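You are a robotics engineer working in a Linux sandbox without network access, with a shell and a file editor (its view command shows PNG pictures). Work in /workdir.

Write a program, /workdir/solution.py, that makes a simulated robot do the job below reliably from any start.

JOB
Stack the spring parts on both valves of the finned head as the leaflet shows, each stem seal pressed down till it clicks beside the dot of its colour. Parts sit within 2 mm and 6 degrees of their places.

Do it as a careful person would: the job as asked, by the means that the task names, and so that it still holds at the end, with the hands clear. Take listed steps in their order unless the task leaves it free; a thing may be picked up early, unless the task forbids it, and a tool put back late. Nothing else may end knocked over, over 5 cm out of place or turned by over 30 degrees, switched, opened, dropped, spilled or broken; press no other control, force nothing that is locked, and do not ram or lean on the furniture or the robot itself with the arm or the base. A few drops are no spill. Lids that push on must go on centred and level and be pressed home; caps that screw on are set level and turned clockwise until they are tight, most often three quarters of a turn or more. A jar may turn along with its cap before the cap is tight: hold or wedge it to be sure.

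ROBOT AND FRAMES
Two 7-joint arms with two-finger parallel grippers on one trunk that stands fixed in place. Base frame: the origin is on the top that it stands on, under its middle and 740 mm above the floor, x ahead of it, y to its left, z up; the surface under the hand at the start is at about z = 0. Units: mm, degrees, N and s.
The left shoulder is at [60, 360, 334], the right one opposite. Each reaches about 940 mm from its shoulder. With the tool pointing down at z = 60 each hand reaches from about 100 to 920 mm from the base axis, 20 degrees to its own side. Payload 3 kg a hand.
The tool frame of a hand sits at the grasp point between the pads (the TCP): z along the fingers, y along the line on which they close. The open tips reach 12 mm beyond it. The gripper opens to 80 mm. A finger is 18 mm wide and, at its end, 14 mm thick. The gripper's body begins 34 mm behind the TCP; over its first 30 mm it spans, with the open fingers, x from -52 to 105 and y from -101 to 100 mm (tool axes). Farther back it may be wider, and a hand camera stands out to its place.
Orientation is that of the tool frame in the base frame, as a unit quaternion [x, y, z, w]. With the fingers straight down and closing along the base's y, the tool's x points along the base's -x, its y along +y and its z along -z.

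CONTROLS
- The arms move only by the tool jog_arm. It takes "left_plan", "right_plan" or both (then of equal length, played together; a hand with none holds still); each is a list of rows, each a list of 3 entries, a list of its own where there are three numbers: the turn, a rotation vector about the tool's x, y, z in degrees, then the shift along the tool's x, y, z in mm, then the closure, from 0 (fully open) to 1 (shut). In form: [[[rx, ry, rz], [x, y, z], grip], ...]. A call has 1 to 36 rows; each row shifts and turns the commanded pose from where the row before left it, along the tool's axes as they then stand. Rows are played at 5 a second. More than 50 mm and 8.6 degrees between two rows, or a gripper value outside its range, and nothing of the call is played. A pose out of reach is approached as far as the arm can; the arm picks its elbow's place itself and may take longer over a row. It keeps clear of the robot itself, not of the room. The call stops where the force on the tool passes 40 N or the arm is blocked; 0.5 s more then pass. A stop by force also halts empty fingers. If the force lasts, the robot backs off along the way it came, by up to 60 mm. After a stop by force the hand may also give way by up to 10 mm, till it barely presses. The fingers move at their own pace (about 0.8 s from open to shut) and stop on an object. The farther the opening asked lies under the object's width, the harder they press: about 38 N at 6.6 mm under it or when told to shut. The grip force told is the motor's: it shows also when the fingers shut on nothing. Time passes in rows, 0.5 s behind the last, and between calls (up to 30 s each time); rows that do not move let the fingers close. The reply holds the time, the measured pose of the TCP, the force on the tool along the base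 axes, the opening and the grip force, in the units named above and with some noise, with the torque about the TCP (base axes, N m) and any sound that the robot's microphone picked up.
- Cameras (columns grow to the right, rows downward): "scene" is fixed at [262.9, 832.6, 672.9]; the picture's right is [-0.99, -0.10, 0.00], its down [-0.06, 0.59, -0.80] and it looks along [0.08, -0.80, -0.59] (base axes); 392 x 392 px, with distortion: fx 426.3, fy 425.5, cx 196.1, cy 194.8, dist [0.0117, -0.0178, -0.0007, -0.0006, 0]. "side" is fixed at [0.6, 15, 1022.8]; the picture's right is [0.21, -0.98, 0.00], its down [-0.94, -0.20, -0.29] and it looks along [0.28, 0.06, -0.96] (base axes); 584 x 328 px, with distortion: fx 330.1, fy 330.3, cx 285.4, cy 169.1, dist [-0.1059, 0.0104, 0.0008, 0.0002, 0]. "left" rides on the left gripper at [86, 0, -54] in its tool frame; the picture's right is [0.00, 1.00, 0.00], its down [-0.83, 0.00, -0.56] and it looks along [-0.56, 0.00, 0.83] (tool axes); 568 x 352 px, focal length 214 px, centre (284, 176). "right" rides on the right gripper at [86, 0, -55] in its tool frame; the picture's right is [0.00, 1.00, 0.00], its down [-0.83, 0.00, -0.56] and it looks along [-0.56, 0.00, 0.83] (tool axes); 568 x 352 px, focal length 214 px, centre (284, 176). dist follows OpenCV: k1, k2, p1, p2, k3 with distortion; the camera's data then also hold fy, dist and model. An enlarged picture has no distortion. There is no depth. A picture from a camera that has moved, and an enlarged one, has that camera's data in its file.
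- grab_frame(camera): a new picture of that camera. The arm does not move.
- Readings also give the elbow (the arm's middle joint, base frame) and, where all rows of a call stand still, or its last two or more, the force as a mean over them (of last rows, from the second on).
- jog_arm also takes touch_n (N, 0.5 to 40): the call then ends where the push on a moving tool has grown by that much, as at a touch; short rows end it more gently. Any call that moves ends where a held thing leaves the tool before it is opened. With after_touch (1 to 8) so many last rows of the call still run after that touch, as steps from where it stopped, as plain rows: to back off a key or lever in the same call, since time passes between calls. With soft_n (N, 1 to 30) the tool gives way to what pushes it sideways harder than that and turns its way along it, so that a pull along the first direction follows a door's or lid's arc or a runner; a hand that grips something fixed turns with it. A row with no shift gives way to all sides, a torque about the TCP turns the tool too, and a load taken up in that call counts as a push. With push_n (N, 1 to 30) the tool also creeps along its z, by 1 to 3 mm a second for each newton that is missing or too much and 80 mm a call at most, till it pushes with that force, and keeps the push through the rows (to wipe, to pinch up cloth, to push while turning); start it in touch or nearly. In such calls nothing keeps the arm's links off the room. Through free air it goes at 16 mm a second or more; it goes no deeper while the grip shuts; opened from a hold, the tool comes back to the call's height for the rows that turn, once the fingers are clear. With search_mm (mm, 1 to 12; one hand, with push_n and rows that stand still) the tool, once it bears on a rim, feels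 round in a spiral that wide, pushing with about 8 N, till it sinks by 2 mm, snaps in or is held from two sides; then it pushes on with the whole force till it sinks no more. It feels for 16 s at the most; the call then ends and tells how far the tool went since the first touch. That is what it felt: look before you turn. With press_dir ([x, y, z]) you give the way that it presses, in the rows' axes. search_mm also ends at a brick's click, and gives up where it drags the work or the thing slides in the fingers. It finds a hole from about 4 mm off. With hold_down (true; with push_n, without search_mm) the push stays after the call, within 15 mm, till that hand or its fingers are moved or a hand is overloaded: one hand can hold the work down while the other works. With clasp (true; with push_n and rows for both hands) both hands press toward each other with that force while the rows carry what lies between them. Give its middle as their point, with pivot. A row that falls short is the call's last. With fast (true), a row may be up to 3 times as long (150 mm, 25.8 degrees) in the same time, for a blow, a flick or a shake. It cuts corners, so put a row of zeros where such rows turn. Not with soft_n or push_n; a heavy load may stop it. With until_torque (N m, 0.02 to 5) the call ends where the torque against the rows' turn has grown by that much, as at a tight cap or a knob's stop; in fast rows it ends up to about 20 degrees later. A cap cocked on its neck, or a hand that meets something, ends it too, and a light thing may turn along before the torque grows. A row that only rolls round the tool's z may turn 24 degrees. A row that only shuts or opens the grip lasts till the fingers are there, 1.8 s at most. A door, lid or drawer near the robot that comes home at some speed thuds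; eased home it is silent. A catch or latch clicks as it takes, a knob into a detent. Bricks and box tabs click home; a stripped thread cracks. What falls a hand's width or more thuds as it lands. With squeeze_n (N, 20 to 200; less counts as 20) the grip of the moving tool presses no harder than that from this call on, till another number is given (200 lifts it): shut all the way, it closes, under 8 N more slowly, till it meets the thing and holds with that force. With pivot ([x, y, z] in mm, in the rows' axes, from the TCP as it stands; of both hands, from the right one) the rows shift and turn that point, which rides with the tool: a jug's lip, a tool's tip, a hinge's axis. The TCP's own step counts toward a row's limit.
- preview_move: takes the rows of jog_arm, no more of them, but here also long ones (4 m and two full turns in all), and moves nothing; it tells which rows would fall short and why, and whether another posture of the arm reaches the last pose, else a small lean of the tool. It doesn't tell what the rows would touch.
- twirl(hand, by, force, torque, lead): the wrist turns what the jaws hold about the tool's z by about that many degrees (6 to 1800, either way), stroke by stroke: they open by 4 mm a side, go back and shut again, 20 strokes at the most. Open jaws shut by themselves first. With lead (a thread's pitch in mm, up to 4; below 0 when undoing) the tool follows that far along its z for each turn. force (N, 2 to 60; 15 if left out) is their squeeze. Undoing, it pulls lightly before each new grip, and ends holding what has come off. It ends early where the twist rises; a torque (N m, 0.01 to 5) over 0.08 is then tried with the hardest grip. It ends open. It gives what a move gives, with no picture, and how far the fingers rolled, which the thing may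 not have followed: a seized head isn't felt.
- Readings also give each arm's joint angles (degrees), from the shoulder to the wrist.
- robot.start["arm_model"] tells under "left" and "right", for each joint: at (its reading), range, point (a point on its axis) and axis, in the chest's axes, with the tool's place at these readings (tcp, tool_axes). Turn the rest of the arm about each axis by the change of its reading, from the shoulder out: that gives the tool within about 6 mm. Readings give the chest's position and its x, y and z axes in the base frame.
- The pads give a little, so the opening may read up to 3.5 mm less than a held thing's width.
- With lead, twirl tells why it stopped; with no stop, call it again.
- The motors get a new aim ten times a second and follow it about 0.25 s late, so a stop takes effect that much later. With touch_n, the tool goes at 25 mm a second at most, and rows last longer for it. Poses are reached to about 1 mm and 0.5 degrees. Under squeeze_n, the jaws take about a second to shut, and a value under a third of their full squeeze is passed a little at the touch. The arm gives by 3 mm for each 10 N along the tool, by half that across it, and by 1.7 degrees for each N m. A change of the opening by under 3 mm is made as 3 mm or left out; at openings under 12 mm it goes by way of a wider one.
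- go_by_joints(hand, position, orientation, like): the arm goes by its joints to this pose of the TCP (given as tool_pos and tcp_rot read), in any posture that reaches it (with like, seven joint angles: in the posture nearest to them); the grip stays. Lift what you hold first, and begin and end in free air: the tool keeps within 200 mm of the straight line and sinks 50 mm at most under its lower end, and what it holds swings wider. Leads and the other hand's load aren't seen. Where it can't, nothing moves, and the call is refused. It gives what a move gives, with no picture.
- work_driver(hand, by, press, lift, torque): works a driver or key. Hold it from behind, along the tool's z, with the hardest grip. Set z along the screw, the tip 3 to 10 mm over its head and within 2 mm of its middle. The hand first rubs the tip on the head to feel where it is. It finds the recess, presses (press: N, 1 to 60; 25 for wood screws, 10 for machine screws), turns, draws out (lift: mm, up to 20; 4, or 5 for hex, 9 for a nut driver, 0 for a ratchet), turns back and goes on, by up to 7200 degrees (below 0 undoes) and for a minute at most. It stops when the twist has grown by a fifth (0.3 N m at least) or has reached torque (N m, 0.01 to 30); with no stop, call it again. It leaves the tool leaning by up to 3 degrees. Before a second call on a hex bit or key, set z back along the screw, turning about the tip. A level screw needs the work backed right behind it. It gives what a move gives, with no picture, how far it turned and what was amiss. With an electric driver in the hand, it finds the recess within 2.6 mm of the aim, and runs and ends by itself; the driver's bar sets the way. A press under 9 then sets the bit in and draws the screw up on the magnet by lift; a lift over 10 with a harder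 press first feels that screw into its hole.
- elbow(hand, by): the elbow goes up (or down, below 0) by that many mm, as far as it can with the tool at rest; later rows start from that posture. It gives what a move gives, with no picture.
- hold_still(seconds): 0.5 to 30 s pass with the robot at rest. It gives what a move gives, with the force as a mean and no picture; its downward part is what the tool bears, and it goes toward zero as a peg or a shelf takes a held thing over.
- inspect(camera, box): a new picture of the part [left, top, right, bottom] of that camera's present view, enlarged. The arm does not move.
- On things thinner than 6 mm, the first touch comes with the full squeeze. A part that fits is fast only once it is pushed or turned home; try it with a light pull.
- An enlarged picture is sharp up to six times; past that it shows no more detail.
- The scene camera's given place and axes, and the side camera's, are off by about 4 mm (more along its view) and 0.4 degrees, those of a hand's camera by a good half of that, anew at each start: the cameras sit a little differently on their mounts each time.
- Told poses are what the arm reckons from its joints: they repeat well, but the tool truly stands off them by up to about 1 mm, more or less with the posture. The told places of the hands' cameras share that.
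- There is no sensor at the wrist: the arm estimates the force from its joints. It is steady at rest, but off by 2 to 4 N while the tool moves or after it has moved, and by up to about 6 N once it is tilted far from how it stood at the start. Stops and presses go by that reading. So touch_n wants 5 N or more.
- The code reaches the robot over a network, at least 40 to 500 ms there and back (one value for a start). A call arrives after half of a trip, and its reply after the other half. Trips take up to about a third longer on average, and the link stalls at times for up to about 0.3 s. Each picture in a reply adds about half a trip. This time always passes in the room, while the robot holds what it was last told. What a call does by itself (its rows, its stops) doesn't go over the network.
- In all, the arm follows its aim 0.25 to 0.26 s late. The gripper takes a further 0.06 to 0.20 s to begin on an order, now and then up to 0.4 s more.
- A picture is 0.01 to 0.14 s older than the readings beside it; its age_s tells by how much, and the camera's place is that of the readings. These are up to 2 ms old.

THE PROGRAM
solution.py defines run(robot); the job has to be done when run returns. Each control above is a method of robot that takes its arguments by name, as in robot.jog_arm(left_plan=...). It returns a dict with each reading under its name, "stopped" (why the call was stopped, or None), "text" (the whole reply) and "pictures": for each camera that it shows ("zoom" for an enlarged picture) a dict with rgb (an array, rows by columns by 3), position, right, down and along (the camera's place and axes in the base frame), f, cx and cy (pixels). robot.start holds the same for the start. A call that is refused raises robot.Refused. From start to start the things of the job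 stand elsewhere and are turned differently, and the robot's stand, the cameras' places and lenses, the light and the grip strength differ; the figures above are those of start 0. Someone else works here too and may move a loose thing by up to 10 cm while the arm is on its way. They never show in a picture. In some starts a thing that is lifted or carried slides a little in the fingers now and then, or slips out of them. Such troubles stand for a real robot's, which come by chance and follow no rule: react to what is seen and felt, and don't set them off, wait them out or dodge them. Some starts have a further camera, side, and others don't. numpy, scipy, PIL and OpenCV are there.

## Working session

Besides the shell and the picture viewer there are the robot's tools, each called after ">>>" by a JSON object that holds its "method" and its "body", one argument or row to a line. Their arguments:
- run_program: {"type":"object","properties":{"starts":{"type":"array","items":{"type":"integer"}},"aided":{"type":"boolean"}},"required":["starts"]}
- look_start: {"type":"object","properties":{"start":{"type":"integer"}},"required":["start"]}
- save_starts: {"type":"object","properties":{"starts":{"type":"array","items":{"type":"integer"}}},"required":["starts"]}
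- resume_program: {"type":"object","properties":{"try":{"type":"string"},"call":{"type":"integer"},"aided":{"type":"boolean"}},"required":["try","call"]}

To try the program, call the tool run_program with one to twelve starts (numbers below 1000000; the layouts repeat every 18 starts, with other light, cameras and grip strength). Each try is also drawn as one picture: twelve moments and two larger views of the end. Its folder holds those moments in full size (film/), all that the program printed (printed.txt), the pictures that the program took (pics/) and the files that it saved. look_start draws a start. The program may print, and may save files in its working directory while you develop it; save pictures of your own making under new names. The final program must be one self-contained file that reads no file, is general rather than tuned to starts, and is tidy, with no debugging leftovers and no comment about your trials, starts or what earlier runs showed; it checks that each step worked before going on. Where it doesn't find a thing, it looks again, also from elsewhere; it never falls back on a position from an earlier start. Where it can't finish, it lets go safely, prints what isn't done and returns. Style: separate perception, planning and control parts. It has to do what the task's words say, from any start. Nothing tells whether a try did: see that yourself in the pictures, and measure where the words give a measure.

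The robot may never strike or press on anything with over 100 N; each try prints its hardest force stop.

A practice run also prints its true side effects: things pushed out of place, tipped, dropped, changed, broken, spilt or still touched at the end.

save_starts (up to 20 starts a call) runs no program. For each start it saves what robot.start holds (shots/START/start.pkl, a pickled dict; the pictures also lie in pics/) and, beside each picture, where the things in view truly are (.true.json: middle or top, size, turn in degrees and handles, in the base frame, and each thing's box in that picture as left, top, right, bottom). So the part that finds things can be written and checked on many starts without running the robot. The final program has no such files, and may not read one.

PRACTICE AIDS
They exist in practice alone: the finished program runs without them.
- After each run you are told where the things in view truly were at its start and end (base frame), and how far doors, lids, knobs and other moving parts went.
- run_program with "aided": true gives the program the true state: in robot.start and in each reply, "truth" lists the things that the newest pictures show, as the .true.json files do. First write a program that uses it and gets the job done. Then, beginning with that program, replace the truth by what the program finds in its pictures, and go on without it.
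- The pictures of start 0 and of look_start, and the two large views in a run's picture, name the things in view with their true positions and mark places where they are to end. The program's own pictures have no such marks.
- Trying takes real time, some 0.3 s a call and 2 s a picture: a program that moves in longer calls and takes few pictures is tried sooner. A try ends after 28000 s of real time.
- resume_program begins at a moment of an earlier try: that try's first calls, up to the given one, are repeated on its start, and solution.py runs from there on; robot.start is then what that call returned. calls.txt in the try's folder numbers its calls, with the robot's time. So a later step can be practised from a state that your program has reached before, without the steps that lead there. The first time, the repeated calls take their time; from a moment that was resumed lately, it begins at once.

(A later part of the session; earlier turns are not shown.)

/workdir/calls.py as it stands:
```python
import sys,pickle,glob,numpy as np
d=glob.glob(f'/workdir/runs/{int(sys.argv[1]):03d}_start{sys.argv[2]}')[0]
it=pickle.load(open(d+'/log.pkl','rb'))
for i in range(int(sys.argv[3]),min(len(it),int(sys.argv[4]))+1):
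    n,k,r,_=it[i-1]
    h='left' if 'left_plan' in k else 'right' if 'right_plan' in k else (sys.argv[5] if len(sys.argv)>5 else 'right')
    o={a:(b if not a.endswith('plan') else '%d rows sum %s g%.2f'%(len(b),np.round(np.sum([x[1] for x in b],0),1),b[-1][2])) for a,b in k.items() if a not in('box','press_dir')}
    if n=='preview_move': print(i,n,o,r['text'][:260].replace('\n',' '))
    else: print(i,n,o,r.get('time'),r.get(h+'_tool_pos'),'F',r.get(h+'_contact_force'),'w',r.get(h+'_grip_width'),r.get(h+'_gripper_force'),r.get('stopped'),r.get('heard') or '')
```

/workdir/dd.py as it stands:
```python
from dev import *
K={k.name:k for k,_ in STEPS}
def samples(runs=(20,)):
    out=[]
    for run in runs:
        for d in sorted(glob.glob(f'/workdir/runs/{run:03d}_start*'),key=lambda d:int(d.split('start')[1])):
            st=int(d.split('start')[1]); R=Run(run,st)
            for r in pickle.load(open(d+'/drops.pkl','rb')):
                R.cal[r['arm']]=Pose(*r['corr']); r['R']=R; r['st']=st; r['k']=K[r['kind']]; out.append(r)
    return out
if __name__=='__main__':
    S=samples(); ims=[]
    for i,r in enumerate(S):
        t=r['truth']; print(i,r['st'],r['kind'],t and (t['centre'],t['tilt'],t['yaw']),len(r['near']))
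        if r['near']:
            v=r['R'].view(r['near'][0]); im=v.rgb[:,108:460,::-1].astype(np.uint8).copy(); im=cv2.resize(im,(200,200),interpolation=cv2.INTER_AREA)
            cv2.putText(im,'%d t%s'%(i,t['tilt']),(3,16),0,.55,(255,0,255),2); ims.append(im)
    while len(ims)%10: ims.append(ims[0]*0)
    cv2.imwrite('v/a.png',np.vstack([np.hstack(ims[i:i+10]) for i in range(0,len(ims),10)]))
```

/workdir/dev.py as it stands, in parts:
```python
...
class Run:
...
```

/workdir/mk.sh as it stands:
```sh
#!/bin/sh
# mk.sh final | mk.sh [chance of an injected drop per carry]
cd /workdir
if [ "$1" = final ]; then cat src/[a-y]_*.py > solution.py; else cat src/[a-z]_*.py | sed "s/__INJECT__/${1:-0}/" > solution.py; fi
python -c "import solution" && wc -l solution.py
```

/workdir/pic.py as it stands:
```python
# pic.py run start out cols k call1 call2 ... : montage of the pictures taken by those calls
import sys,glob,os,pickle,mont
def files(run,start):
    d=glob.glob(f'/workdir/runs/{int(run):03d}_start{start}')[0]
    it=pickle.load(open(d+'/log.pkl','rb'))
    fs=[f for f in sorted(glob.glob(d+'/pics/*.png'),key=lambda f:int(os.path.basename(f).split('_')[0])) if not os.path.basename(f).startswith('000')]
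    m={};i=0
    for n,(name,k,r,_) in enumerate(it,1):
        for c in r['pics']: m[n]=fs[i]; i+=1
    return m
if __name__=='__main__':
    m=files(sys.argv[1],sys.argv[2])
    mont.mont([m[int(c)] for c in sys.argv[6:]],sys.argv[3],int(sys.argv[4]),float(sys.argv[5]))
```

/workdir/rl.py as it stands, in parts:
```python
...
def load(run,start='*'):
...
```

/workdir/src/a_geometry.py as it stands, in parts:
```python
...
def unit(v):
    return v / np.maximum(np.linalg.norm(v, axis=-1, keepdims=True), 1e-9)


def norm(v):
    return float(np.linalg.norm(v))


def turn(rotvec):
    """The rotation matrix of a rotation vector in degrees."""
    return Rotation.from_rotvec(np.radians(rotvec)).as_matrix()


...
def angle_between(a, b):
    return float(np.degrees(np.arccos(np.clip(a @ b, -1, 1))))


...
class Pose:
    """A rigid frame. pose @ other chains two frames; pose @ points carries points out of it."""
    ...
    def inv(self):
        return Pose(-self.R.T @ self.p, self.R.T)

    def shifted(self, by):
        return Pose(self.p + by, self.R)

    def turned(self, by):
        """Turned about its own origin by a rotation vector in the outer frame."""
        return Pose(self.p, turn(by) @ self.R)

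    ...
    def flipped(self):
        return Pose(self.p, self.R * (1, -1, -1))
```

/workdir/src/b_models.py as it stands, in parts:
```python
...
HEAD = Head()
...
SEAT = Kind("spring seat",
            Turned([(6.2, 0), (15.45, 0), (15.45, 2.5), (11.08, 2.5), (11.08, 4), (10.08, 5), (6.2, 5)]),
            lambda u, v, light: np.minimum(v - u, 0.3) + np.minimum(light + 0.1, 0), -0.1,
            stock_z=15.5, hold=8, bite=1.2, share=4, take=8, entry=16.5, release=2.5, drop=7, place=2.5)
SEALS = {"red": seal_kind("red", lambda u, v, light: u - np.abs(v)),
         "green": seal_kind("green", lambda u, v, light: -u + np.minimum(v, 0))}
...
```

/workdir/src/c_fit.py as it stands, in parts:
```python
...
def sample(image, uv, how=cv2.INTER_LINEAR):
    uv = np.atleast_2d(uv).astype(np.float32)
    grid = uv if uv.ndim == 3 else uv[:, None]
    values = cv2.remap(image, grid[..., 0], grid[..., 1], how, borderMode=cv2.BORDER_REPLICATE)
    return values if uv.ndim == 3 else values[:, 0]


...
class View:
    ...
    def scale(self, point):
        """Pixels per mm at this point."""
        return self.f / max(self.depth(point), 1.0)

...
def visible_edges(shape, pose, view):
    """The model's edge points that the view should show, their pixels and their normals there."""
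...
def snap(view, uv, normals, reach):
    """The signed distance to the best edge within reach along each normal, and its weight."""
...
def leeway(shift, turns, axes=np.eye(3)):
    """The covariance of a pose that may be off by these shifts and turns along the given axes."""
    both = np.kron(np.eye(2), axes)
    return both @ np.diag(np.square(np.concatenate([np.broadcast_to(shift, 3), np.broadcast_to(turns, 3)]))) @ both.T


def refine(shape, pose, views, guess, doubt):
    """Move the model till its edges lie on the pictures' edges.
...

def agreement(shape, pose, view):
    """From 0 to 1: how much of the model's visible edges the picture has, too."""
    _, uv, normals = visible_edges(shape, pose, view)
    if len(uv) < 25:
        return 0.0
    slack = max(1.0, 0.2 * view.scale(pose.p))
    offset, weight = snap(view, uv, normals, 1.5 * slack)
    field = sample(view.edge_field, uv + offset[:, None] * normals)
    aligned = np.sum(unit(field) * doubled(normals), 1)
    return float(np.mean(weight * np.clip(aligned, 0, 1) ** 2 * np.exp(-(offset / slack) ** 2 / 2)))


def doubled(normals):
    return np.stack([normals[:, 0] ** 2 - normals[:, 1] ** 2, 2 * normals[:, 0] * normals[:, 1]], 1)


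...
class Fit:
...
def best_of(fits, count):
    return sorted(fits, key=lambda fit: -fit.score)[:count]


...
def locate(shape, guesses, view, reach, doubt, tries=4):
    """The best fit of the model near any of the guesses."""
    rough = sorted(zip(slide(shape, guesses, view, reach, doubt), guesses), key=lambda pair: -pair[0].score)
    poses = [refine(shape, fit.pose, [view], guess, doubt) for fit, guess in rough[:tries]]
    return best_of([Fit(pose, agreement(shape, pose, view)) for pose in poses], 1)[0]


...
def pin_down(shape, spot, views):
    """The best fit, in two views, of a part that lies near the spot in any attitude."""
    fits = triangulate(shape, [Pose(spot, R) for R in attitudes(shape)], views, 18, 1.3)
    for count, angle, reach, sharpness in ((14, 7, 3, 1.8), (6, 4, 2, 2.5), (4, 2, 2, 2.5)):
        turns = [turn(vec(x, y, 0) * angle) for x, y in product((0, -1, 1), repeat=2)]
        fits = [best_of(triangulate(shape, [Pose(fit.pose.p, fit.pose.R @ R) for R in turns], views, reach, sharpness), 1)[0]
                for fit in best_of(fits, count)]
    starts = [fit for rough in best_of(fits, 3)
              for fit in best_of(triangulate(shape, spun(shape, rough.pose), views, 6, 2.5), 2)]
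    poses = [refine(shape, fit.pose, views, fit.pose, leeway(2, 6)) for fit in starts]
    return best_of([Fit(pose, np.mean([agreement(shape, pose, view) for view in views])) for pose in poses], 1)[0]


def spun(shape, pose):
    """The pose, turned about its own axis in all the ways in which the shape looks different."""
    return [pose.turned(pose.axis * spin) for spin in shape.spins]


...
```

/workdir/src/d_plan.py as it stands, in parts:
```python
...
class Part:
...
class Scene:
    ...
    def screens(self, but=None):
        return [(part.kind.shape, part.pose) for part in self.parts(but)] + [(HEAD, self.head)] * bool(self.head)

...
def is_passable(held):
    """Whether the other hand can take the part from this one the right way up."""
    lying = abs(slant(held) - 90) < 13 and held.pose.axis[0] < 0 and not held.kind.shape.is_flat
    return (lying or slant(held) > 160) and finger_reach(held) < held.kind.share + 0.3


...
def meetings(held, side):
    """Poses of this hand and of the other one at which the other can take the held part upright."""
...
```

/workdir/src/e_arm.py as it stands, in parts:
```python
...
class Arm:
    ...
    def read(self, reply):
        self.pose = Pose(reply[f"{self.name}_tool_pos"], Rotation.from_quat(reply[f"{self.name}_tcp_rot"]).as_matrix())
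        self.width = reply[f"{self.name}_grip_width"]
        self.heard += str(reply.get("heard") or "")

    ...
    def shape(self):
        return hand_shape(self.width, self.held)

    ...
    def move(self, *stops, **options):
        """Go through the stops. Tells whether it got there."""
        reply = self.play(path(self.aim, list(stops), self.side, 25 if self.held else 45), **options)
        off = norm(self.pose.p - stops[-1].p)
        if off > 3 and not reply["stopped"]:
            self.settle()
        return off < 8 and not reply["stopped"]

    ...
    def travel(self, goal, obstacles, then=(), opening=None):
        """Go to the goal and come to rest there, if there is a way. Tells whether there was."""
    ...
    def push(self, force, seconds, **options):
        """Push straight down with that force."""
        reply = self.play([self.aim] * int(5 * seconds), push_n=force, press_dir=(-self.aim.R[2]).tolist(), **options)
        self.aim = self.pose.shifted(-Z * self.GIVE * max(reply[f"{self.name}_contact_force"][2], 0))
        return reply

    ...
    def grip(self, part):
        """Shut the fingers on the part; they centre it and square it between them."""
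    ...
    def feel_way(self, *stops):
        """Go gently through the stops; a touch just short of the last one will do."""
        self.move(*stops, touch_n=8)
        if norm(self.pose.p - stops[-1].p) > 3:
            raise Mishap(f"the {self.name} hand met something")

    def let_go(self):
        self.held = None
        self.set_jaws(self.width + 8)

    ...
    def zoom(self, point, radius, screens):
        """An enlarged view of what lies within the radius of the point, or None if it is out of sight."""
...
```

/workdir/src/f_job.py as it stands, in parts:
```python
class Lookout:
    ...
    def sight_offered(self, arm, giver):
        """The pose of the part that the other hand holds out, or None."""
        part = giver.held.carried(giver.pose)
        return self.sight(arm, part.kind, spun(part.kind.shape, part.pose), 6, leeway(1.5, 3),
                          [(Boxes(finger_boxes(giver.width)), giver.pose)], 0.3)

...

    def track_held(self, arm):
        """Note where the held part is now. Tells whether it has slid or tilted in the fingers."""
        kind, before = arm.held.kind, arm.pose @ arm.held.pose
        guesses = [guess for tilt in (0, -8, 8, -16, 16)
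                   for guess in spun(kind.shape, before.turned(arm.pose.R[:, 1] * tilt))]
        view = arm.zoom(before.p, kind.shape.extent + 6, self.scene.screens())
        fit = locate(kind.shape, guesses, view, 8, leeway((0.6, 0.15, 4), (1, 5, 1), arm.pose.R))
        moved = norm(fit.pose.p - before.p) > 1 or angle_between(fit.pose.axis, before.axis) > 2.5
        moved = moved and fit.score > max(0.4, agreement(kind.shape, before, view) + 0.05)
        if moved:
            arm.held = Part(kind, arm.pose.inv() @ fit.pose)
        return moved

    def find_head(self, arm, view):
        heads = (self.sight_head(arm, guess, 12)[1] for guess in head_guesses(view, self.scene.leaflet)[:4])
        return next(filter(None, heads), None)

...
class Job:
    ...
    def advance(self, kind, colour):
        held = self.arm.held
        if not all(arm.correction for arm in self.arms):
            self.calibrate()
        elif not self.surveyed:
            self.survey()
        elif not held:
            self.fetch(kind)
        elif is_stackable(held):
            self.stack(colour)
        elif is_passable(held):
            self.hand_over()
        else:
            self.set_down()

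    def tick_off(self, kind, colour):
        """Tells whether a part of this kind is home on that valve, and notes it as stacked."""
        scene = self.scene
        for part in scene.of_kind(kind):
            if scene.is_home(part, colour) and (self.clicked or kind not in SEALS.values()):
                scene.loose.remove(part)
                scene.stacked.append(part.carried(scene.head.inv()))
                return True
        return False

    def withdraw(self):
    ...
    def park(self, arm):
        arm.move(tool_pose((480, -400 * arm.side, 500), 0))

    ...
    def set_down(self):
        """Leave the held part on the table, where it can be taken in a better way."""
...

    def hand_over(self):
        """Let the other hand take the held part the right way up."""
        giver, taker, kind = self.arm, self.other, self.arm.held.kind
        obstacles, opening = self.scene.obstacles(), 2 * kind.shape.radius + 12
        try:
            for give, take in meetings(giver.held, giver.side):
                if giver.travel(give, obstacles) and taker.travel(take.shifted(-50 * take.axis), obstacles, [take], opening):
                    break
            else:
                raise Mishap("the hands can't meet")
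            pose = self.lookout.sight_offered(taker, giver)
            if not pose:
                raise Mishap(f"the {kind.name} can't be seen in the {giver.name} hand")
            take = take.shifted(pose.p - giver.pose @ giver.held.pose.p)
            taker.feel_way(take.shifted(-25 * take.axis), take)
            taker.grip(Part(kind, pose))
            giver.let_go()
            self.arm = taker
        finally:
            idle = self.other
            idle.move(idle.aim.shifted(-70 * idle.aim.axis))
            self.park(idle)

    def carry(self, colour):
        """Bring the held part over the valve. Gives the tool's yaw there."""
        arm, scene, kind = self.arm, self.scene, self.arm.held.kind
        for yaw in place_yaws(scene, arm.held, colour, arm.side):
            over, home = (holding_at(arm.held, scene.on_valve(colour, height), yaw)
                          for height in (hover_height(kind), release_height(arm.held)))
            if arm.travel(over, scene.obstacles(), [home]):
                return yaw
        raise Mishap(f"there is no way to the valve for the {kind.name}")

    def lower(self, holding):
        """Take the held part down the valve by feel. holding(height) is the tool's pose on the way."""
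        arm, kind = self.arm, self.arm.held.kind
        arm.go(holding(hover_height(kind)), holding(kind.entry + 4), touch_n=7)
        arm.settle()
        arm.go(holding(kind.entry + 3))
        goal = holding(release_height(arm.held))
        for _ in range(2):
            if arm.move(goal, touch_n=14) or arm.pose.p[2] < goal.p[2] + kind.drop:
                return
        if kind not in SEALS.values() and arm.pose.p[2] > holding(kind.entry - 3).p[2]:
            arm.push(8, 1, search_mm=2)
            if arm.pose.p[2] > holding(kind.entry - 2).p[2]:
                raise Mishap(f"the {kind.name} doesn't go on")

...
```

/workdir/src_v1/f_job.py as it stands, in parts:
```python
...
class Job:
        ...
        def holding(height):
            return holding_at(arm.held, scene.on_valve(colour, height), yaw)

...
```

```bash
cd /workdir && head -90 runs/022_start0/trace.txt | cut -c1-190; echo; grep -n -A14 MISHAP runs/022_start5/trace.txt | cut -c1-190
```

```text
STEP spring seat red #3 t [5.6]
 survey left #6
   #11 head OK s 0.91 [193.52  28.57  56.6 ] 162.30 px 2.5
   #15 head OK s 0.92 [193.33  28.53  57.71] 162.24 px 2.6
   #19 head OK s 0.88 [193.01  25.16  57.23] 162.29 px 2.6
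   #23 head OK s 0.88 [193.19  25.03  57.14] 162.32 px 2.7
   #27 head OK s 0.91 [194.79  26.5   57.02] 162.17 px 2.7
   #31 head OK s 0.89 [192.63  28.39  57.83] 162.32 px 2.8
   calibration [-1.78  0.86 -0.69] [0.12 0.   0.04] 0.07
 survey right #38
   #43 head OK s 0.86 [191.49  27.42  57.47] 162.22 px 2.5
   #47 head OK s 0.88 [191.33  26.93  58.23] 162.25 px 2.6
   #51 head OK s 0.85 [194.94  25.55  57.8 ] 162.27 px 2.6
   #55 head OK s 0.87 [194.46  25.92  57.65] 162.24 px 2.7
   #59 head OK s 0.88 [192.9   24.75  58.09] 162.18 px 2.7
   #63 head OK s 0.88 [191.58  26.59  57.91] 162.24 px 2.8
   calibration [-0.09  0.89  0.8 ] [-0.11 -0.07 -0.07] 0.07
 survey right #66
   #71 head OK s 0.86 [193.43  26.49  57.97] 162.28 px 2.5
   #72 fit outer spring OK s 0.70 t 0.44 [ 220.84 -210.27   25.02] lean 0.5 px 3.4
   #73 fit outer spring OK s 0.71 t 0.42 [ 276.39 -217.24   25.  ] lean 0.3 px 3.2
   #74 fit inner spring OK s 0.64 t 0.44 [ 285.92 -148.48   22.5 ] lean 0.1 px 3.1
   #75 fit inner spring OK s 0.61 t 0.42 [ 230.19 -141.02   22.49] lean 0.4 px 3.3
   #76 fit spring seat OK s 0.79 t 0.30 [222.81 205.6   15.53] lean 0.4 px 3.3
   #77 fit spring seat OK s 0.83 t 0.30 [278.85 205.67  15.53] lean 0.4 px 3.1
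   #78 fit spring retainer OK s 0.71 t 0.25 [222.77 315.8   15.53] lean 0.4 px 3.3
   #79 fit spring retainer OK s 0.76 t 0.24 [278.85 315.88  15.53] lean 0.4 px 3.1
   #80 fit green stem seal OK s 0.71 t 0.99 [222.81 260.65  11.02] lean 0.4 px 3.3
   #81 fit red stem seal OK s 0.73 t 0.77 [278.81 260.69  11.01] lean 0.1 px 3.1
   #82 tray s 0.77 [250.87 261.02   0.  ] 90.0 d [0.05 0.35 0.  ]
   #83 tray s 0.77 [ 253.33 -178.73    0.  ] -97.7 d [0.06 0.66 0.  ]
 grasp #87 right [222.81 205.6   23.5 ] yaw 210 tilt 0 open 12 inhand [0. 0. 8.] slant 0 bite 2.5
   #88 fit spring seat OK s 0.76 t 0.28 [222.81 205.42  15.45] lean 0.1 px 7.5
 carry yaw 195 w 29.7 inhand [-0.27  0.    8.26]
   #96 head OK s 0.84 [193.28  26.38  57.92] 162.29 px 2.8
    #97 held s 0.78 [-0.42 -0.39  7.82] tilt [1.57 0.18] kept [-0.27  0.    8.26]
    #101 right {'touch_n': 14} [166.2, 35.8, 80.8] F [0.4, 0.8, 0.5] w 29.7  the force on the tool changed by as much as was asked; the c
   #105 head OK s 0.84 [193.1   26.63  57.93] 162.28 px 2.8
   #106 fit spring seat OK s 0.81 t 0.29 [165.48  35.47  60.86] lean 0.2 px 6.7
STEP spring seat green #106 t [112.8]
 grasp #110 right [278.85 205.67  23.5 ] yaw 210 tilt 0 open 12 inhand [0. 0. 8.] slant 0 bite 2.5
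   #111 fit spring seat OK s 0.76 t 0.27 [278.36 205.22  15.64] lean 0.1 px 7.4
 carry yaw 195 w 29.8 inhand [-0.33 -0.    7.56]
   #119 head OK s 0.88 [193.15  26.45  57.94] 162.28 px 2.8
    #120 held s 0.74 [-0.38 -0.59  7.51] tilt [-0.98 -0.2 ] kept [-0.33 -0.    7.56]
    #124 right {'touch_n': 14} [221.6, 18.0, 80.2] F [-0.6, 1.2, -0.6] w 29.8  the force on the tool changed by as much as was asked; the c
   #128 head OK s 0.87 [193.07  26.24  57.94] 162.29 px 2.8
   #129 fit spring seat no s 0.42 t 0.30 [220.68  17.56  69.17] lean 2.1 px 7.0
!! MISHAP #129 the spring seat isn't seen in its place
 survey right #133
   #138 head OK s 0.87 [193.27  26.42  57.96] 162.31 px 2.5
   #139 tray s 0.72 [250.61 260.7    0.  ] 90.1 d [-0.2   0.03  0.  ]
   #140 tray s 0.78 [ 253.17 -178.71    0.  ] -97.7 d [-0.1   0.68  0.  ]
 examine spring seat [220.77  17.62  60.44] #140
   #148 PIN spring seat OK s 0.86 t 0.30 [220.47  17.26  67.87] lean 161.2 px 4.9
 grasp #151 right [222.18  18.94  75.88] yaw 211 tilt 17 open 12 inhand [-0.01 -0.    8.36] slant 178 bite 2.5
   #152 fit spring seat OK s 0.85 t 0.20 [220.43  17.34  67.83] lean 161.2 px 7.5
 HANDOVER #156 inhand [ 0.1 -0.   9.1] slant 178 bite 2.5
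   #164 fit spring seat no s 0.28 t 0.18 [341.12   1.36 259.38] lean 90.2 px 8.1
!! MISHAP #164 the spring seat can't be seen in the right hand
 survey right #169
   #174 head OK s 0.86 [193.34  26.43  57.97] 162.27 px 2.5
   #175 tray s 0.72 [250.55 260.76   0.  ] 90.1 d [-0.27  0.09  0.  ]
   #176 tray s 0.77 [ 253.2  -178.83    0.  ] -97.7 d [-0.07  0.56  0.  ]
 HANDOVER #176 inhand [ 0.1 -0.   9.1] slant 178 bite 2.5
   #183 fit spring seat no s 0.26 t 0.18 [340.55   1.45 260.07] lean 90.6 px 8.1
!! MISHAP #183 the spring seat can't be seen in the right hand
 survey right #188
   #193 head OK s 0.87 [193.59  26.36  57.97] 162.34 px 2.5
   #194 tray s 0.70 [250.81 260.72   0.  ] 90.1 d [-0.    0.05  0.  ]
   #195 tray s 0.77 [ 253.54 -178.71    0.  ] -97.7 d [0.27 0.67 0.  ]
 HANDOVER #195 inhand [ 0.1 -0.   9.1] slant 178 bite 2.5
   #202 fit spring seat no s 0.28 t 0.18 [339.89   1.02 260.17] lean 90.6 px 8.1
!! MISHAP #202 the spring seat can't be seen in the right hand
 survey right #207
   #212 head OK s 0.86 [193.21  26.26  57.98] 162.27 px 2.5
   #213 tray s 0.71 [250.41 260.7    0.  ] 90.0 d [-0.41  0.02  0.  ]
   #214 tray s 0.77 [ 253.01 -178.82    0.  ] -97.7 d [-0.25  0.56  0.  ]
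 HANDOVER #214 inhand [ 0.1 -0.   9.1] slant 178 bite 2.5
   #221 fit spring seat no s 0.21 t 0.18 [340.63   0.03 260.55] lean 91.2 px 8.0
!! MISHAP #221 the spring seat can't be seen in the right hand
 survey right #226
   #231 head OK s 0.88 [193.41  26.3   57.98] 162.33 px 2.5
   #232 tray s 0.74 [250.73 260.67   0.  ] 90.1 d [-0.08 -0.    0.  ]
   #233 tray s 0.78 [ 253.35 -178.87    0.  ] -97.7 d [0.09 0.52 0.  ]
 HANDOVER #233 inhand [ 0.1 -0.   9.1] slant 178 bite 2.5
   #240 fit spring seat no s 0.28 t 0.18 [339.89   1.16 260.15] lean 90.7 px 8.1
!! MISHAP #240 the spring seat can't be seen in the right hand
 survey right #245
   #250 head OK s 0.87 [193.45  26.41  57.96] 162.27 px 2.5

44:!! MISHAP #115 the spring seat slipped out of the fingers
45- survey right #119
46-   #124 head OK s 0.91 [310.84   1.56  58.02] 106.92 px 2.7
47-   #125 tray s 0.68 [299.81 209.98   0.  ] 90.0 d [-0.57  0.17  0.  ]
48-   #126 tray s 0.77 [ 277.67 -222.31    0.  ] -87.2 d [-0.07 -0.14  0.  ]
49- examine spring seat [272.41 154.57  15.5 ] #126
50-   #134 PIN spring seat OK s 0.50 t 0.14 [272.19 153.9   15.6 ] lean 0.7 px 4.7
51- grasp #138 right [272.19 153.9   23.6 ] yaw 105 tilt 0 open 12 inhand [0. 0. 8.] slant 0 bite 2.5
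52-   #139 fit spring seat OK s 0.69 t 0.04 [271.89 153.93  15.87] lean 0.2 px 7.5
53- carry yaw 150 w 29.0 inhand [0.12 0.   7.53]
54-   #147 head OK s 0.90 [310.34   1.16  58.09] 107.00 px 2.8
55-    #148 held s 0.75 [0.27 0.32 8.1 ] tilt [-0.4  -0.32] kept [0.12 0.   7.53]
56-    #152 right {'touch_n': 14} [318.7, -26.1, 75.2] F [-0.7, 1.4, -1.9] w 29.0  
57-   #156 head OK s 0.89 [310.52   1.19  58.04] 106.99 px 2.8
58-   #157 fit spring seat OK s 0.80 t 0.27 [318.91 -26.69  61.07] lean 0.2 px 6.7
--
122:!! MISHAP #310 the outer spring slipped out of the fingers
123- survey left #314
124-   #319 head OK s 0.81 [310.28   0.57  58.01] 106.63 px 2.7
125-   #320 tray s 0.20 [299.89 317.01   0.  ] -89.5 d [-0.37 -2.92  0.  ]
126-   #321 tray s 0.68 [300.13 208.4    0.  ] 89.6 d [-0.16 -0.18  0.  ]
127-   #322 tray s 0.73 [ 276.61 -223.02    0.  ] -87.4 d [-0.25  0.16  0.  ]
128- examine outer spring [ 251.52 -258.42   25.  ] #322
129-   #330 PIN outer spring OK s 0.69 t 0.43 [ 250.21 -257.83   25.  ] lean 0.4 px 3.7
130- grasp #334 left [ 250.21 -257.83   37.  ] yaw -135 tilt 0 open 12 inhand [ 0.  0. 12.] slant 0 bite 19.2
131-   #335 fit outer spring OK s 0.78 t 0.43 [ 250.28 -257.67   24.98] lean 0.4 px 5.3
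132- carry yaw -120 w 28.7 inhand [ 0.29 -0.   12.82]
133-   #343 head OK s 0.82 [310.06   1.1   58.01] 106.64 px 2.8
134-    #344 held s 0.75 [ 0.27  0.26 12.2 ] tilt [-0.39  0.32] kept [ 0.29 -0.   12.82]
135-    #348 left {'touch_n': 14} [318.6, -27.0, 93.7] F [-1.8, -1.1, -0.7] w 28.7  
136-   #352 head OK s 0.84 [310.28   1.02  57.97] 106.62 px 2.8
--
156:!! MISHAP #403 the spring retainer slipped out of the fingers
157- survey right #407
158-   #412 head OK s 0.84 [310.57   1.28  58.03] 106.92 px 2.8
159-   #413 tray s 0.62 [299.53 208.85   0.  ] 89.9 d [-0.05 -0.14  0.  ]
160-   #414 tray s 0.78 [ 277.65 -222.06    0.  ] -87.2 d [-0.28  0.48  0.  ]
161- examine spring retainer [272.32 264.87  15.5 ] #414
162-   #422 PIN spring retainer OK s 0.60 t 0.38 [273.87 245.28  10.01] lean 1.0 px 4.9
163- grasp #426 right [273.87 245.28  20.01] yaw 120 tilt 0 open 12 inhand [ 0.  0. 10.] slant 0 bite 2.5
164-   #427 fit spring retainer OK s 0.67 t 0.36 [273.92 245.32  10.28] lean 0.3 px 7.7
165- carry yaw 195 w 27.4 inhand [-0.36  0.   10.12]
166-   #435 head OK s 0.85 [310.44   1.06  58.03] 106.86 px 2.8
167-    #436 held s 0.78 [-0.4   0.19 10.28] tilt [0.13 0.25] kept [-0.36  0.   10.12]
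168-    #440 right {'touch_n': 14} [319.6, -26.1, 113.6] F [-0.7, 2.3, -0.4] w 27.4  
169-   #444 head OK s 0.86 [310.34   0.7   58.02] 106.84 px 2.8
170-   #445 fit spring retainer OK s 0.77 t 0.43 [318.9  -27.11  98.94] lean 0.4 px 6.8
```

```bash
cd /workdir && python calls.py 22 0 98 104; python calls.py 22 0 111 129; python pic.py 22 0 v/a.png 3 0.7 111 120 129 144 148 152 164 183 221; grep -c . runs/022_start0/printed.txt
```

```text
98 jog_arm {'right_plan': '3 rows sum [ 0.7 -0.1 42.6] g1.00', 'touch_n': 7} 105.9 [165.3, 35.0, 86.5] F [-0.4, 1.6, 0.7] w 29.7 38.4 None 
99 hold_still {'seconds': 0.6} 107.1 [165.2, 34.9, 86.7] F [-0.6, 1.5, 0.7] w 29.7 38.3 None 
100 jog_arm {'right_plan': '1 rows sum [ 0.8 -0.2  1. ] g1.00'} 108.0 [166.0, 36.4, 85.4] F [0.0, 1.4, 0.5] w 29.7 37.9 None 
101 jog_arm {'right_plan': '1 rows sum [ 0.  -0.  10.8] g1.00', 'touch_n': 14} 109.2 [166.2, 35.8, 80.8] F [0.4, 0.8, 0.5] w 29.7 38.3 stopped in row 1 (right hand): the force on the tool changed by as much as was asked; the commanded pose now lies on the row's line, as far along as the tool got 
102 jog_arm {'right_plan': '2 rows sum [0. 0. 0.] g0.53'} 110.5 [166.2, 35.9, 80.8] F [0.2, 1.6, 0.4] w 37.7 0.1 None 
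103 jog_arm {'right_plan': '2 rows sum [ -0.5   0.1 -77.2] g0.53'} 111.5 [165.9, 35.7, 157.9] F [0.2, 0.8, -1.6] w 37.7 0.1 None 
104 hold_still {'seconds': 0.6} 112.8 [166.2, 36.0, 158.2] F [0.4, 0.4, -1.5] w 37.7 0.2 None 
111 inspect {'camera': 'right'} None None F None w None None None 
112 jog_arm {'right_plan': '2 rows sum [-0.8  0.3 46.3] g0.46', 'touch_n': 8} 122.5 [278.7, 205.0, 23.3] F [0.0, -0.9, 0.8] w 42.8 0.4 None 
113 jog_arm {'right_plan': '2 rows sum [0. 0. 0.] g1.00'} 124.3 [278.9, 204.9, 23.2] F [0.5, -0.2, 0.3] w 29.8 37.8 None 
114 hold_still {'seconds': 0.6} 125.5 [278.9, 204.9, 23.2] F [0.6, -0.3, 0.2] w 29.8 38.0 None 
115 jog_arm {'right_plan': '3 rows sum [  0.2  -0.  -55. ] g1.00'} 126.8 [278.9, 205.5, 78.0] F [1.2, -0.1, -1.6] w 29.8 37.8 None 
116 preview_move {'right_plan': '6 rows sum [-131.6  144.2    2.6] g1.00'} every row is in reach
117 jog_arm {'right_plan': '12 rows sum [-127.3  147.7  -51.4] g1.00'} 129.9 [221.4, 18.5, 130.0] F [0.0, 1.4, -0.2] w 29.8 37.8 None 
118 hold_still {'seconds': 0.6} 131.2 [221.4, 18.6, 129.9] F [-0.1, 1.5, -0.3] w 29.8 38.2 None 
119 inspect {'camera': 'right'} None None F None w None None None 
120 inspect {'camera': 'right'} None None F None w None None None 
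121 jog_arm {'right_plan': '3 rows sum [-0.7  0.8 43.9] g1.00', 'touch_n': 7} 134.3 [220.5, 18.0, 85.6] F [0.0, 1.8, 0.4] w 29.8 38.2 None 
122 hold_still {'seconds': 0.6} 135.6 [220.5, 18.0, 85.9] F [0.1, 1.8, 0.4] w 29.8 38.1 None 
123 jog_arm {'right_plan': '1 rows sum [0.5 0.4 0.9] g1.00'} 136.7 [221.3, 17.8, 85.2] F [-0.2, 1.4, -0.3] w 29.8 37.6 None 
124 jog_arm {'right_plan': '1 rows sum [-0.  -0.  10.1] g1.00', 'touch_n': 14} 138.0 [221.6, 18.0, 80.2] F [-0.6, 1.2, -0.6] w 29.8 38.0 stopped in row 1 (right hand): the force on the tool changed by as much as was asked; the commanded pose now lies on the row's line, as far along as the tool got 
125 jog_arm {'right_plan': '2 rows sum [0. 0. 0.] g0.53'} 139.2 [221.6, 18.0, 80.1] F [-0.8, 1.5, -0.6] w 37.8 0.2 None 
126 jog_arm {'right_plan': '2 rows sum [  0.3  -0.3 -77.8] g0.53'} 140.2 [220.6, 18.1, 158.1] F [0.3, 1.2, -1.2] w 37.8 0.1 None 
127 hold_still {'seconds': 0.6} 141.5 [220.8, 18.2, 157.9] F [0.3, 1.1, -0.9] w 37.8 0.0 None 
128 inspect {'camera': 'right'} None None F None w None None None 
129 inspect {'camera': 'right'} None None F None w None None None 
9
```

View /workdir/v/a.png

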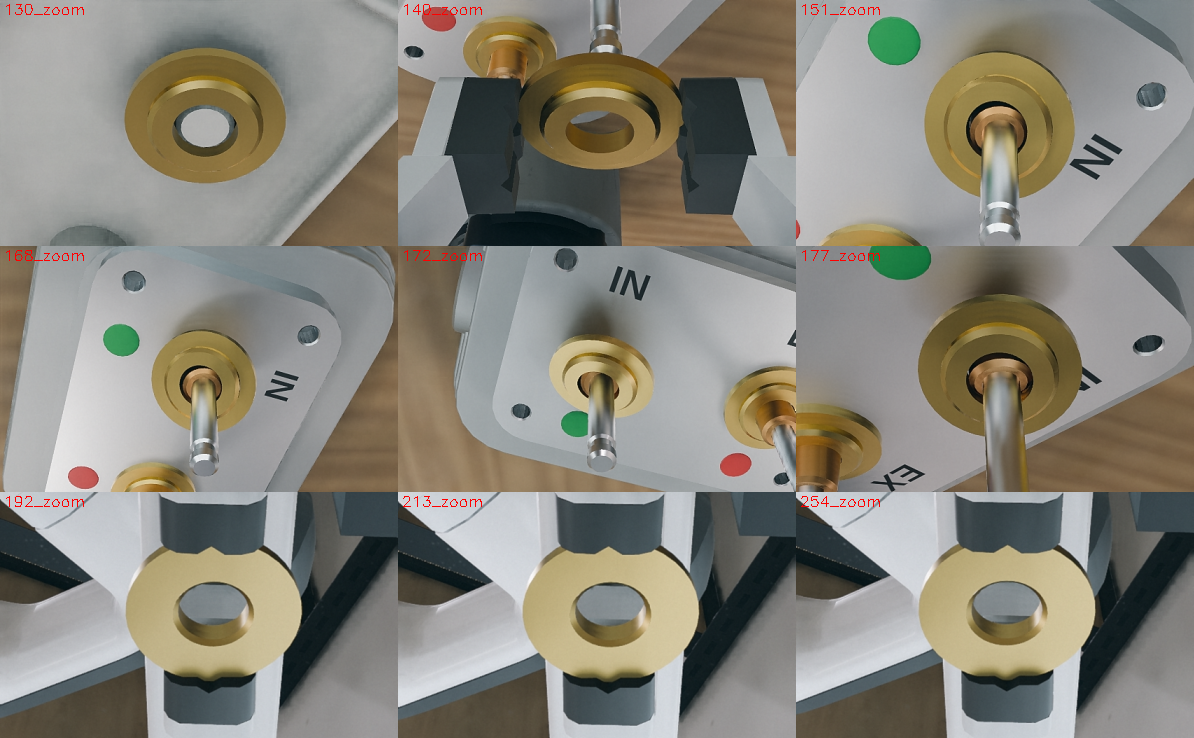

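```bash
cd /workdir && for d in runs/019_start* runs/022_start* runs/017_start*; do echo -n "$(basename $d) "; awk '/^STEP/{k=$2" "$3} /touch_n.: 14|push_n/{ if (k=="spring seat") {match($0,/\[[^]]*\]/); s=substr($0,RSTART+1,RLENGTH-2); split(s,a,","); printf "%s%s ", a[3], ($0 ~ /changed/ ? "*" : "")} }' $d/trace.txt; echo -n ' | inner '; awk '/^STEP/{k=$2" "$3} /touch_n.: 14|push_n/{ if (k=="inner spring") {match($0,/\[[^]]*\]/); s=substr($0,RSTART+1,RLENGTH-2); split(s,a,","); printf "%s%s ", a[3], ($0 ~ /changed/ ? "*" : "")} }' $d/trace.txt;  echo -n ' | outer '; awk '/^STEP/{k=$2" "$3} /touch_n.: 14|push_n/{ if (k=="outer spring") {match($0,/\[[^]]*\]/); s=substr($0,RSTART+1,RLENGTH-2); split(s,a,","); printf "%s%s ", a[3], ($0 ~ /changed/ ? "*" : "")} }' $d/trace.txt; echo -n ' | ret '; awk '/^STEP/{k=$2" "$3} /touch_n.: 14|push_n/{ if (k=="spring retainer") {match($0,/\[[^]]*\]/); s=substr($0,RSTART+1,RLENGTH-2); split(s,a,","); printf "%s%s ", a[3], ($0 ~ /changed/ ? "*" : "")} }' $d/trace.txt; echo; done
```

```text
019_start0  81.5*  80.5*  | inner  90.6  90.1  | outer  92.7  93.0  | ret  112.6  113.4 
019_start10  79.8*  74.5  | inner  91.9  91.5  | outer  92.7  92.8  | ret  113.9  113.5* 
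019_start11  74.9  74.8  | inner  92.0  90.6  | outer  92.7  93.0  | ret  112.8  119.0*  113.3 
019_start12  75.3  75.0  | inner  90.5  89.4  | outer  92.7  92.6  | ret  115.8  113.5 
019_start13  75.0  75.3  | inner  90.7  90.6*  | outer  92.9  92.8  | ret  113.8  113.9 
019_start14  74.5  80.0*  | inner  90.3  91.8  | outer  92.1  92.4  | ret  112.9  112.8 
019_start15  75.4  74.7  | inner  90.5  90.1  | outer  92.1  92.3  | ret  112.9  113.6 
019_start16  75.2  74.5  | inner  91.1  90.7  | outer  91.8  92.2  | ret  113.5  113.2 
019_start17  76.5  74.7  | inner  90.6  93.1  | outer  92.5  92.8  | ret  113.2  113.1 
019_start20  75.3  75.4  | inner  90.1  98.8*  90.2  | outer  93.3  93.2  | ret  114.0  113.2 
019_start8  75.1  74.5  | inner  89.8  90.3  | outer  92.2  93.1  | ret  113.3  113.1 
019_start9  75.2  75.1  | inner  90.7  91.4  | outer  92.9  91.9  | ret  114.2  113.4 
022_start0  80.8*  80.2*  | inner  | outer  | ret 
022_start2  74.5  79.8*  | inner  90.2  91.4  | outer  92.1  92.6  | ret  113.5  113.5 
022_start5  74.9  75.2  | inner  90.8  92.0  | outer  92.4  93.7  | ret  113.1  113.6 
017_start0  | inner  | outer  | ret 
017_start3  75.0  75.1  | inner  90.9  90.4  | outer  92.2  92.7  | ret  113.0*  112.9* 
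017_start4  75.5  75.7  | inner  90.9  90.9  | outer  92.0  92.5  | ret  112.8*  112.8* 
017_start5  79.8  79.5*  72.8  | inner  89.5  92.6  | outer  91.9  | ret 
017_start6  80.2*  72.9  79.8*  72.7  | inner  90.8  91.5  | outer  92.9  92.3  | ret  112.4*  112.4 
017_start7  74.7  81.4*  72.8  | inner  90.0  91.2  | outer  93.1  92.3  | ret  112.8*  112.8* 
017_start8  | inner  | outer  | ret 
017_start9  74.9  75.4  | inner  90.9  90.2*  | outer  92.6  92.7  | ret 
```

```bash
cd /workdir && python - <<'EOF'
p='src/c_fit.py'; s=open(p).read()
a=s.index('def agreement('); b=s.index('def doubled')
s=s[:a]+'''def support(shape, pose, view):
    """For each of the model's visible edge points, from 0 to 1: how clearly the picture has it, too."""
    _, uv, normals = visible_edges(shape, pose, view)
    if len(uv) < 25:
        return np.zeros(25)
    slack = max(1.0, 0.2 * view.scale(pose.p))
    offset, weight = snap(view, uv, normals, 1.5 * slack)
    field = sample(view.edge_field, uv + offset[:, None] * normals)
    aligned = np.sum(unit(field) * doubled(normals), 1)
    return weight * np.clip(aligned, 0, 1) ** 2 * np.exp(-(offset / slack) ** 2 / 2)


def agreement(shape, pose, *views):
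    return float(np.mean([support(shape, pose, view).mean() for view in views]))


'''+s[b:]
s=s.replace('''    poses = [refine(shape, fit.pose, views, fit.pose, leeway(2, 6)) for fit in starts]
    return best_of([Fit(pose, np.mean([agreement(shape, pose, view) for view in views])) for pose in poses], 1)[0]
''','''    pose = max((refine(shape, fit.pose, views, fit.pose, leeway(2, 6)) for fit in starts),
               key=lambda pose: agreement(shape, pose, *views))
    pose = pose if shape.reversible else right_side_up(shape, pose, views)
    return Fit(pose, agreement(shape, pose, *views))


def right_side_up(shape, pose, views):
    """The pose, or the pose turned over. A plain face fits either side, so it counts which explains more."""
    over = pose.flipped().shifted(pose.axis * shape.wall.sum())
    return max(pose, refine(shape, over, views, over, leeway(2, 6)),
               key=lambda pose: sum(np.sum(support(shape, pose, view) - 0.3) for view in views))
''')
open(p,'w').write(s)

p='src/f_job.py'; s=open(p).read()
a=s.index('    def track_held'); b=s.index('    def find_head')
s=s[:a]+'''    def track_held(self, arm):
        """Note where the held part is now. Tells whether it has slid or tilted in the fingers."""
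        kind, before = arm.held.kind, arm.pose @ arm.held.pose
        guesses = [guess for tilt in (0, -8, 8, -16, 16)
                   for guess in spun(kind.shape, before.turned(arm.pose.R[:, 1] * tilt))]
        view = arm.zoom(before.p, kind.shape.extent + 6, self.scene.screens())
        fit = locate(kind.shape, guesses, view, 8, leeway((0.6, 0.5, 4), (1, 5, 1), arm.pose.R))
        moved = norm(fit.pose.p - before.p) > 1.5 or angle_between(fit.pose.axis, before.axis) > 2.5
        if fit.score < max(0.4, agreement(kind.shape, before, view) + 0.05 * moved):
            return False
        arm.held = Part(kind, arm.pose.inv() @ Pose(fit.pose.p, fit.pose.R if moved else before.R))
        return moved

'''+s[b:]
s=s.replace('''        if kind not in SEALS.values() and arm.pose.p[2] > holding(kind.entry - 3).p[2]:
            arm.push(8, 1, search_mm=2)
            if arm.pose.p[2] > holding(kind.entry - 2).p[2]:
''','''        if kind not in SEALS.values():
            arm.push(8, 1, search_mm=2)
            if arm.pose.p[2] > goal.p[2] + kind.drop:
''')
s=s.replace('''        elif is_passable(held):
            self.hand_over()
        else:
            self.set_down()
''','''        elif not (is_passable(held) and self.hand_over()):
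            self.set_down()
''')
a=s.index('    def hand_over'); b=s.index('    def carry')
s=s[:a]+'''    def meet(self, giver, taker):
        """Hold the part out before the other hand. Gives the pose in which that hand would take it."""
        obstacles, opening = self.scene.obstacles(), 2 * giver.held.kind.shape.radius + 12
        for give, take in meetings(giver.held, giver.side):
            if giver.travel(give, obstacles) and taker.travel(take.shifted(-50 * take.axis), obstacles, [take], opening):
                return give @ giver.held.pose.p, take
        return None

    def hand_over(self):
        """Let the other hand take the held part the right way up. Tells whether it could."""
        giver, taker, kind = self.arm, self.other, self.arm.held.kind
        try:
            meeting = self.meet(giver, taker)
            pose = meeting and self.lookout.sight_offered(taker, giver)
            if pose:
                take = meeting[1].shifted(pose.p - meeting[0])
                taker.feel_way(take.shifted(-25 * take.axis), take)
                taker.grip(Part(kind, pose))
                giver.let_go()
                self.arm = taker
            return bool(pose)
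        finally:
            idle = self.other
            idle.move(idle.aim.shifted(-70 * idle.aim.axis))
            self.park(idle)

'''+s[b:]
s=s.replace('''        """Hold the part out before the other hand. Gives the pose in which that hand would take it."""''','''        """Hold the part out before the other hand. Tells whether both got there."""''')
s=s.replace('''                return give @ giver.held.pose.p, take
        return None
''','''                return True
        return False
''')
s=s.replace('''            meeting = self.meet(giver, taker)
            pose = meeting and self.lookout.sight_offered(taker, giver)
            if pose:
                take = meeting[1].shifted(pose.p - meeting[0])
''','''            pose = self.meet(giver, taker) and self.lookout.sight_offered(taker, giver)
            if pose:
                take = Pose(pose.p - kind.take * taker.aim.axis, taker.aim.R)
''')
open(p,'w').write(s)
p='src/b_models.py'; s=open(p).read()
s=s.replace("entry=16.5, release=2.5, drop=7","entry=16.5, release=2.5, drop=2.5")
open(p,'w').write(s)
EOF
cat > t_f.py <<'EOF'
from dd import *
from multiprocessing import Pool
cv2.setNumThreads(1)
S=samples(); pins=pickle.load(open('pins.pkl','rb'))
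def ev(shape,pose,vs): 
    s=np.concatenate([support(shape,pose,v) for v in vs]); return 'n%4d a%.2f e%5.0f'%(len(s),s.mean(),(s-.3).sum())
def both(k,pose,vs):
    over=pose.flipped().shifted(pose.axis*k.shape.wall.sum()); o=refine(k.shape,over,vs,over,leeway(2,6))
    return 'lean %3.0f '%pose.lean+ev(k.shape,pose,vs)+' | %3.0f '%o.lean+ev(k.shape,o,vs)
for i,r in enumerate(S):
    k=r['k']
    if i in pins and not k.shape.reversible:
        scr=[(K[n].shape,Pose(p,R)) for n,p,R in r['loose']]
        print(i,k.name[-8:],both(k,Pose(*pins[i][:2]),[r['R'].view(n,scr) for n in r['near']]))
R=Run(22,0); h=Pose((193.27,26.42,58),turn(Z*162.3)); vs=[R.view(n,[(HEAD,h)]) for n in (144,148)]
f=[x for x in R.fits if x[0]==148][0]; print(both(SEAT,Pose(f[2],f[3]),vs))
EOF
python t_f.py
```

```text
0 ing seat lean  20 n 566 a0.78 e  272 | 160 n 312 a0.59 e   90
1 tem seal lean   0 n 455 a0.70 e  184 | 178 n 353 a0.43 e   47
3 tem seal lean   0 n 453 a0.69 e  178 | 178 n 351 a0.43 e   45
4 retainer lean  22 n 364 a0.81 e  186 | 158 n 403 a0.48 e   72
5 retainer lean   0 n 415 a0.73 e  177 | 180 n 402 a0.42 e   48
6 ing seat lean  32 n 572 a0.79 e  281 | 148 n 313 a0.64 e  108
7 ing seat lean   1 n 572 a0.79 e  280 | 180 n 313 a0.61 e   99
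8 tem seal lean 177 n 352 a0.63 e  117 |   3 n 455 a0.47 e   77
9 retainer lean  21 n 381 a0.63 e  124 | 158 n 408 a0.40 e   39
13 ing seat lean 158 n 292 a0.76 e  134 |  22 n 528 a0.39 e   45
14 tem seal lean   2 n 457 a0.57 e  123 | 178 n 354 a0.38 e   27
15 retainer lean  48 n 375 a0.73 e  160 | 132 n 412 a0.41 e   46
16 retainer lean  24 n 389 a0.73 e  166 | 156 n 401 a0.41 e   45
17 tem seal lean  46 n 402 a0.57 e  108 | 133 n 344 a0.26 e  -12
18 ing seat lean  33 n 571 a0.78 e  273 | 146 n 312 a0.59 e   92
22 tem seal lean  28 n 420 a0.73 e  180 | 153 n 353 a0.41 e   40
23 retainer lean   0 n 415 a0.73 e  177 | 180 n 403 a0.44 e   57
24 tem seal lean 113 n 350 a0.60 e  104 |  68 n 351 a0.31 e    4
25 ing seat lean   0 n 575 a0.79 e  284 | 180 n 314 a0.62 e   99
26 ing seat lean  34 n 558 a0.76 e  257 | 146 n 310 a0.61 e   97
31 tem seal lean  28 n 374 a0.73 e  159 | 150 n 354 a0.37 e   25
32 retainer lean  37 n 394 a0.73 e  168 | 143 n 399 a0.43 e   53
33 tem seal lean  16 n 461 a0.76 e  212 | 164 n 350 a0.45 e   51
34 retainer lean   8 n 416 a0.64 e  143 | 172 n 401 a0.39 e   34
35 ing seat lean  34 n 560 a0.78 e  266 | 146 n 308 a0.64 e  104
38 ing seat lean  33 n 557 a0.67 e  208 | 147 n 309 a0.57 e   84
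39 ing seat lean  10 n 574 a0.65 e  200 | 170 n 312 a0.51 e   65
40 tem seal lean  17 n 415 a0.67 e  152 | 161 n 350 a0.37 e   24
41 tem seal lean 115 n 351 a0.52 e   76 |  64 n 370 a0.30 e    1
42 retainer lean  12 n 361 a0.66 e  131 | 167 n 364 a0.34 e   13
47 tem seal lean  89 n 340 a0.55 e   86 |  88 n 338 a0.25 e  -17
48 tem seal lean   1 n 454 a0.62 e  147 | 178 n 350 a0.38 e   28
49 retainer lean   0 n 413 a0.62 e  134 | 179 n 402 a0.38 e   33
50 retainer lean   2 n 415 a0.53 e   96 | 177 n 402 a0.28 e   -6
51 ing seat lean  11 n 574 a0.71 e  234 | 169 n 312 a0.56 e   81
52 ing seat lean  17 n 570 a0.65 e  200 | 163 n 312 a0.50 e   63
57 ing seat lean   0 n 573 a0.83 e  304 | 180 n 313 a0.62 e  101
58 tem seal lean   1 n 453 a0.63 e  150 | 178 n 350 a0.36 e   20
59 tem seal lean   0 n 454 a0.72 e  189 | 178 n 351 a0.42 e   44
60 retainer lean  39 n 382 a0.66 e  138 | 141 n 412 a0.42 e   48
61 ing seat lean  10 n 572 a0.80 e  286 | 170 n 312 a0.67 e  116
62 retainer lean   0 n 415 a0.73 e  180 | 180 n 403 a0.42 e   48
lean 161 n 187 a0.86 e  104 |  19 n 441 a0.78 e  211
```

```bash
cd /workdir && ./mk.sh 0.5 && cat > tr.sh <<'EOF'
#!/bin/sh
# tr.sh RUN [START]: the recovery events of a run
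for d in /workdir/runs/$(printf %03d $1)_start${2:-*}; do echo "== $(basename $d)"; awk '/^STEP/{st=$0; on=0} /INJECTED|MISHAP/{if(!on) print st; on=1} /^END|Traceback|Error/{print} on && /INJECTED|MISHAP|PIN|grasp|HANDOVER|handed|SETDOWN|search/' $d/trace.txt | sed 's/  */ /g; s/spring //; s/stem //' | cut -c1-150; done
EOF
chmod +x tr.sh
```

```text
1751 solution.py
```

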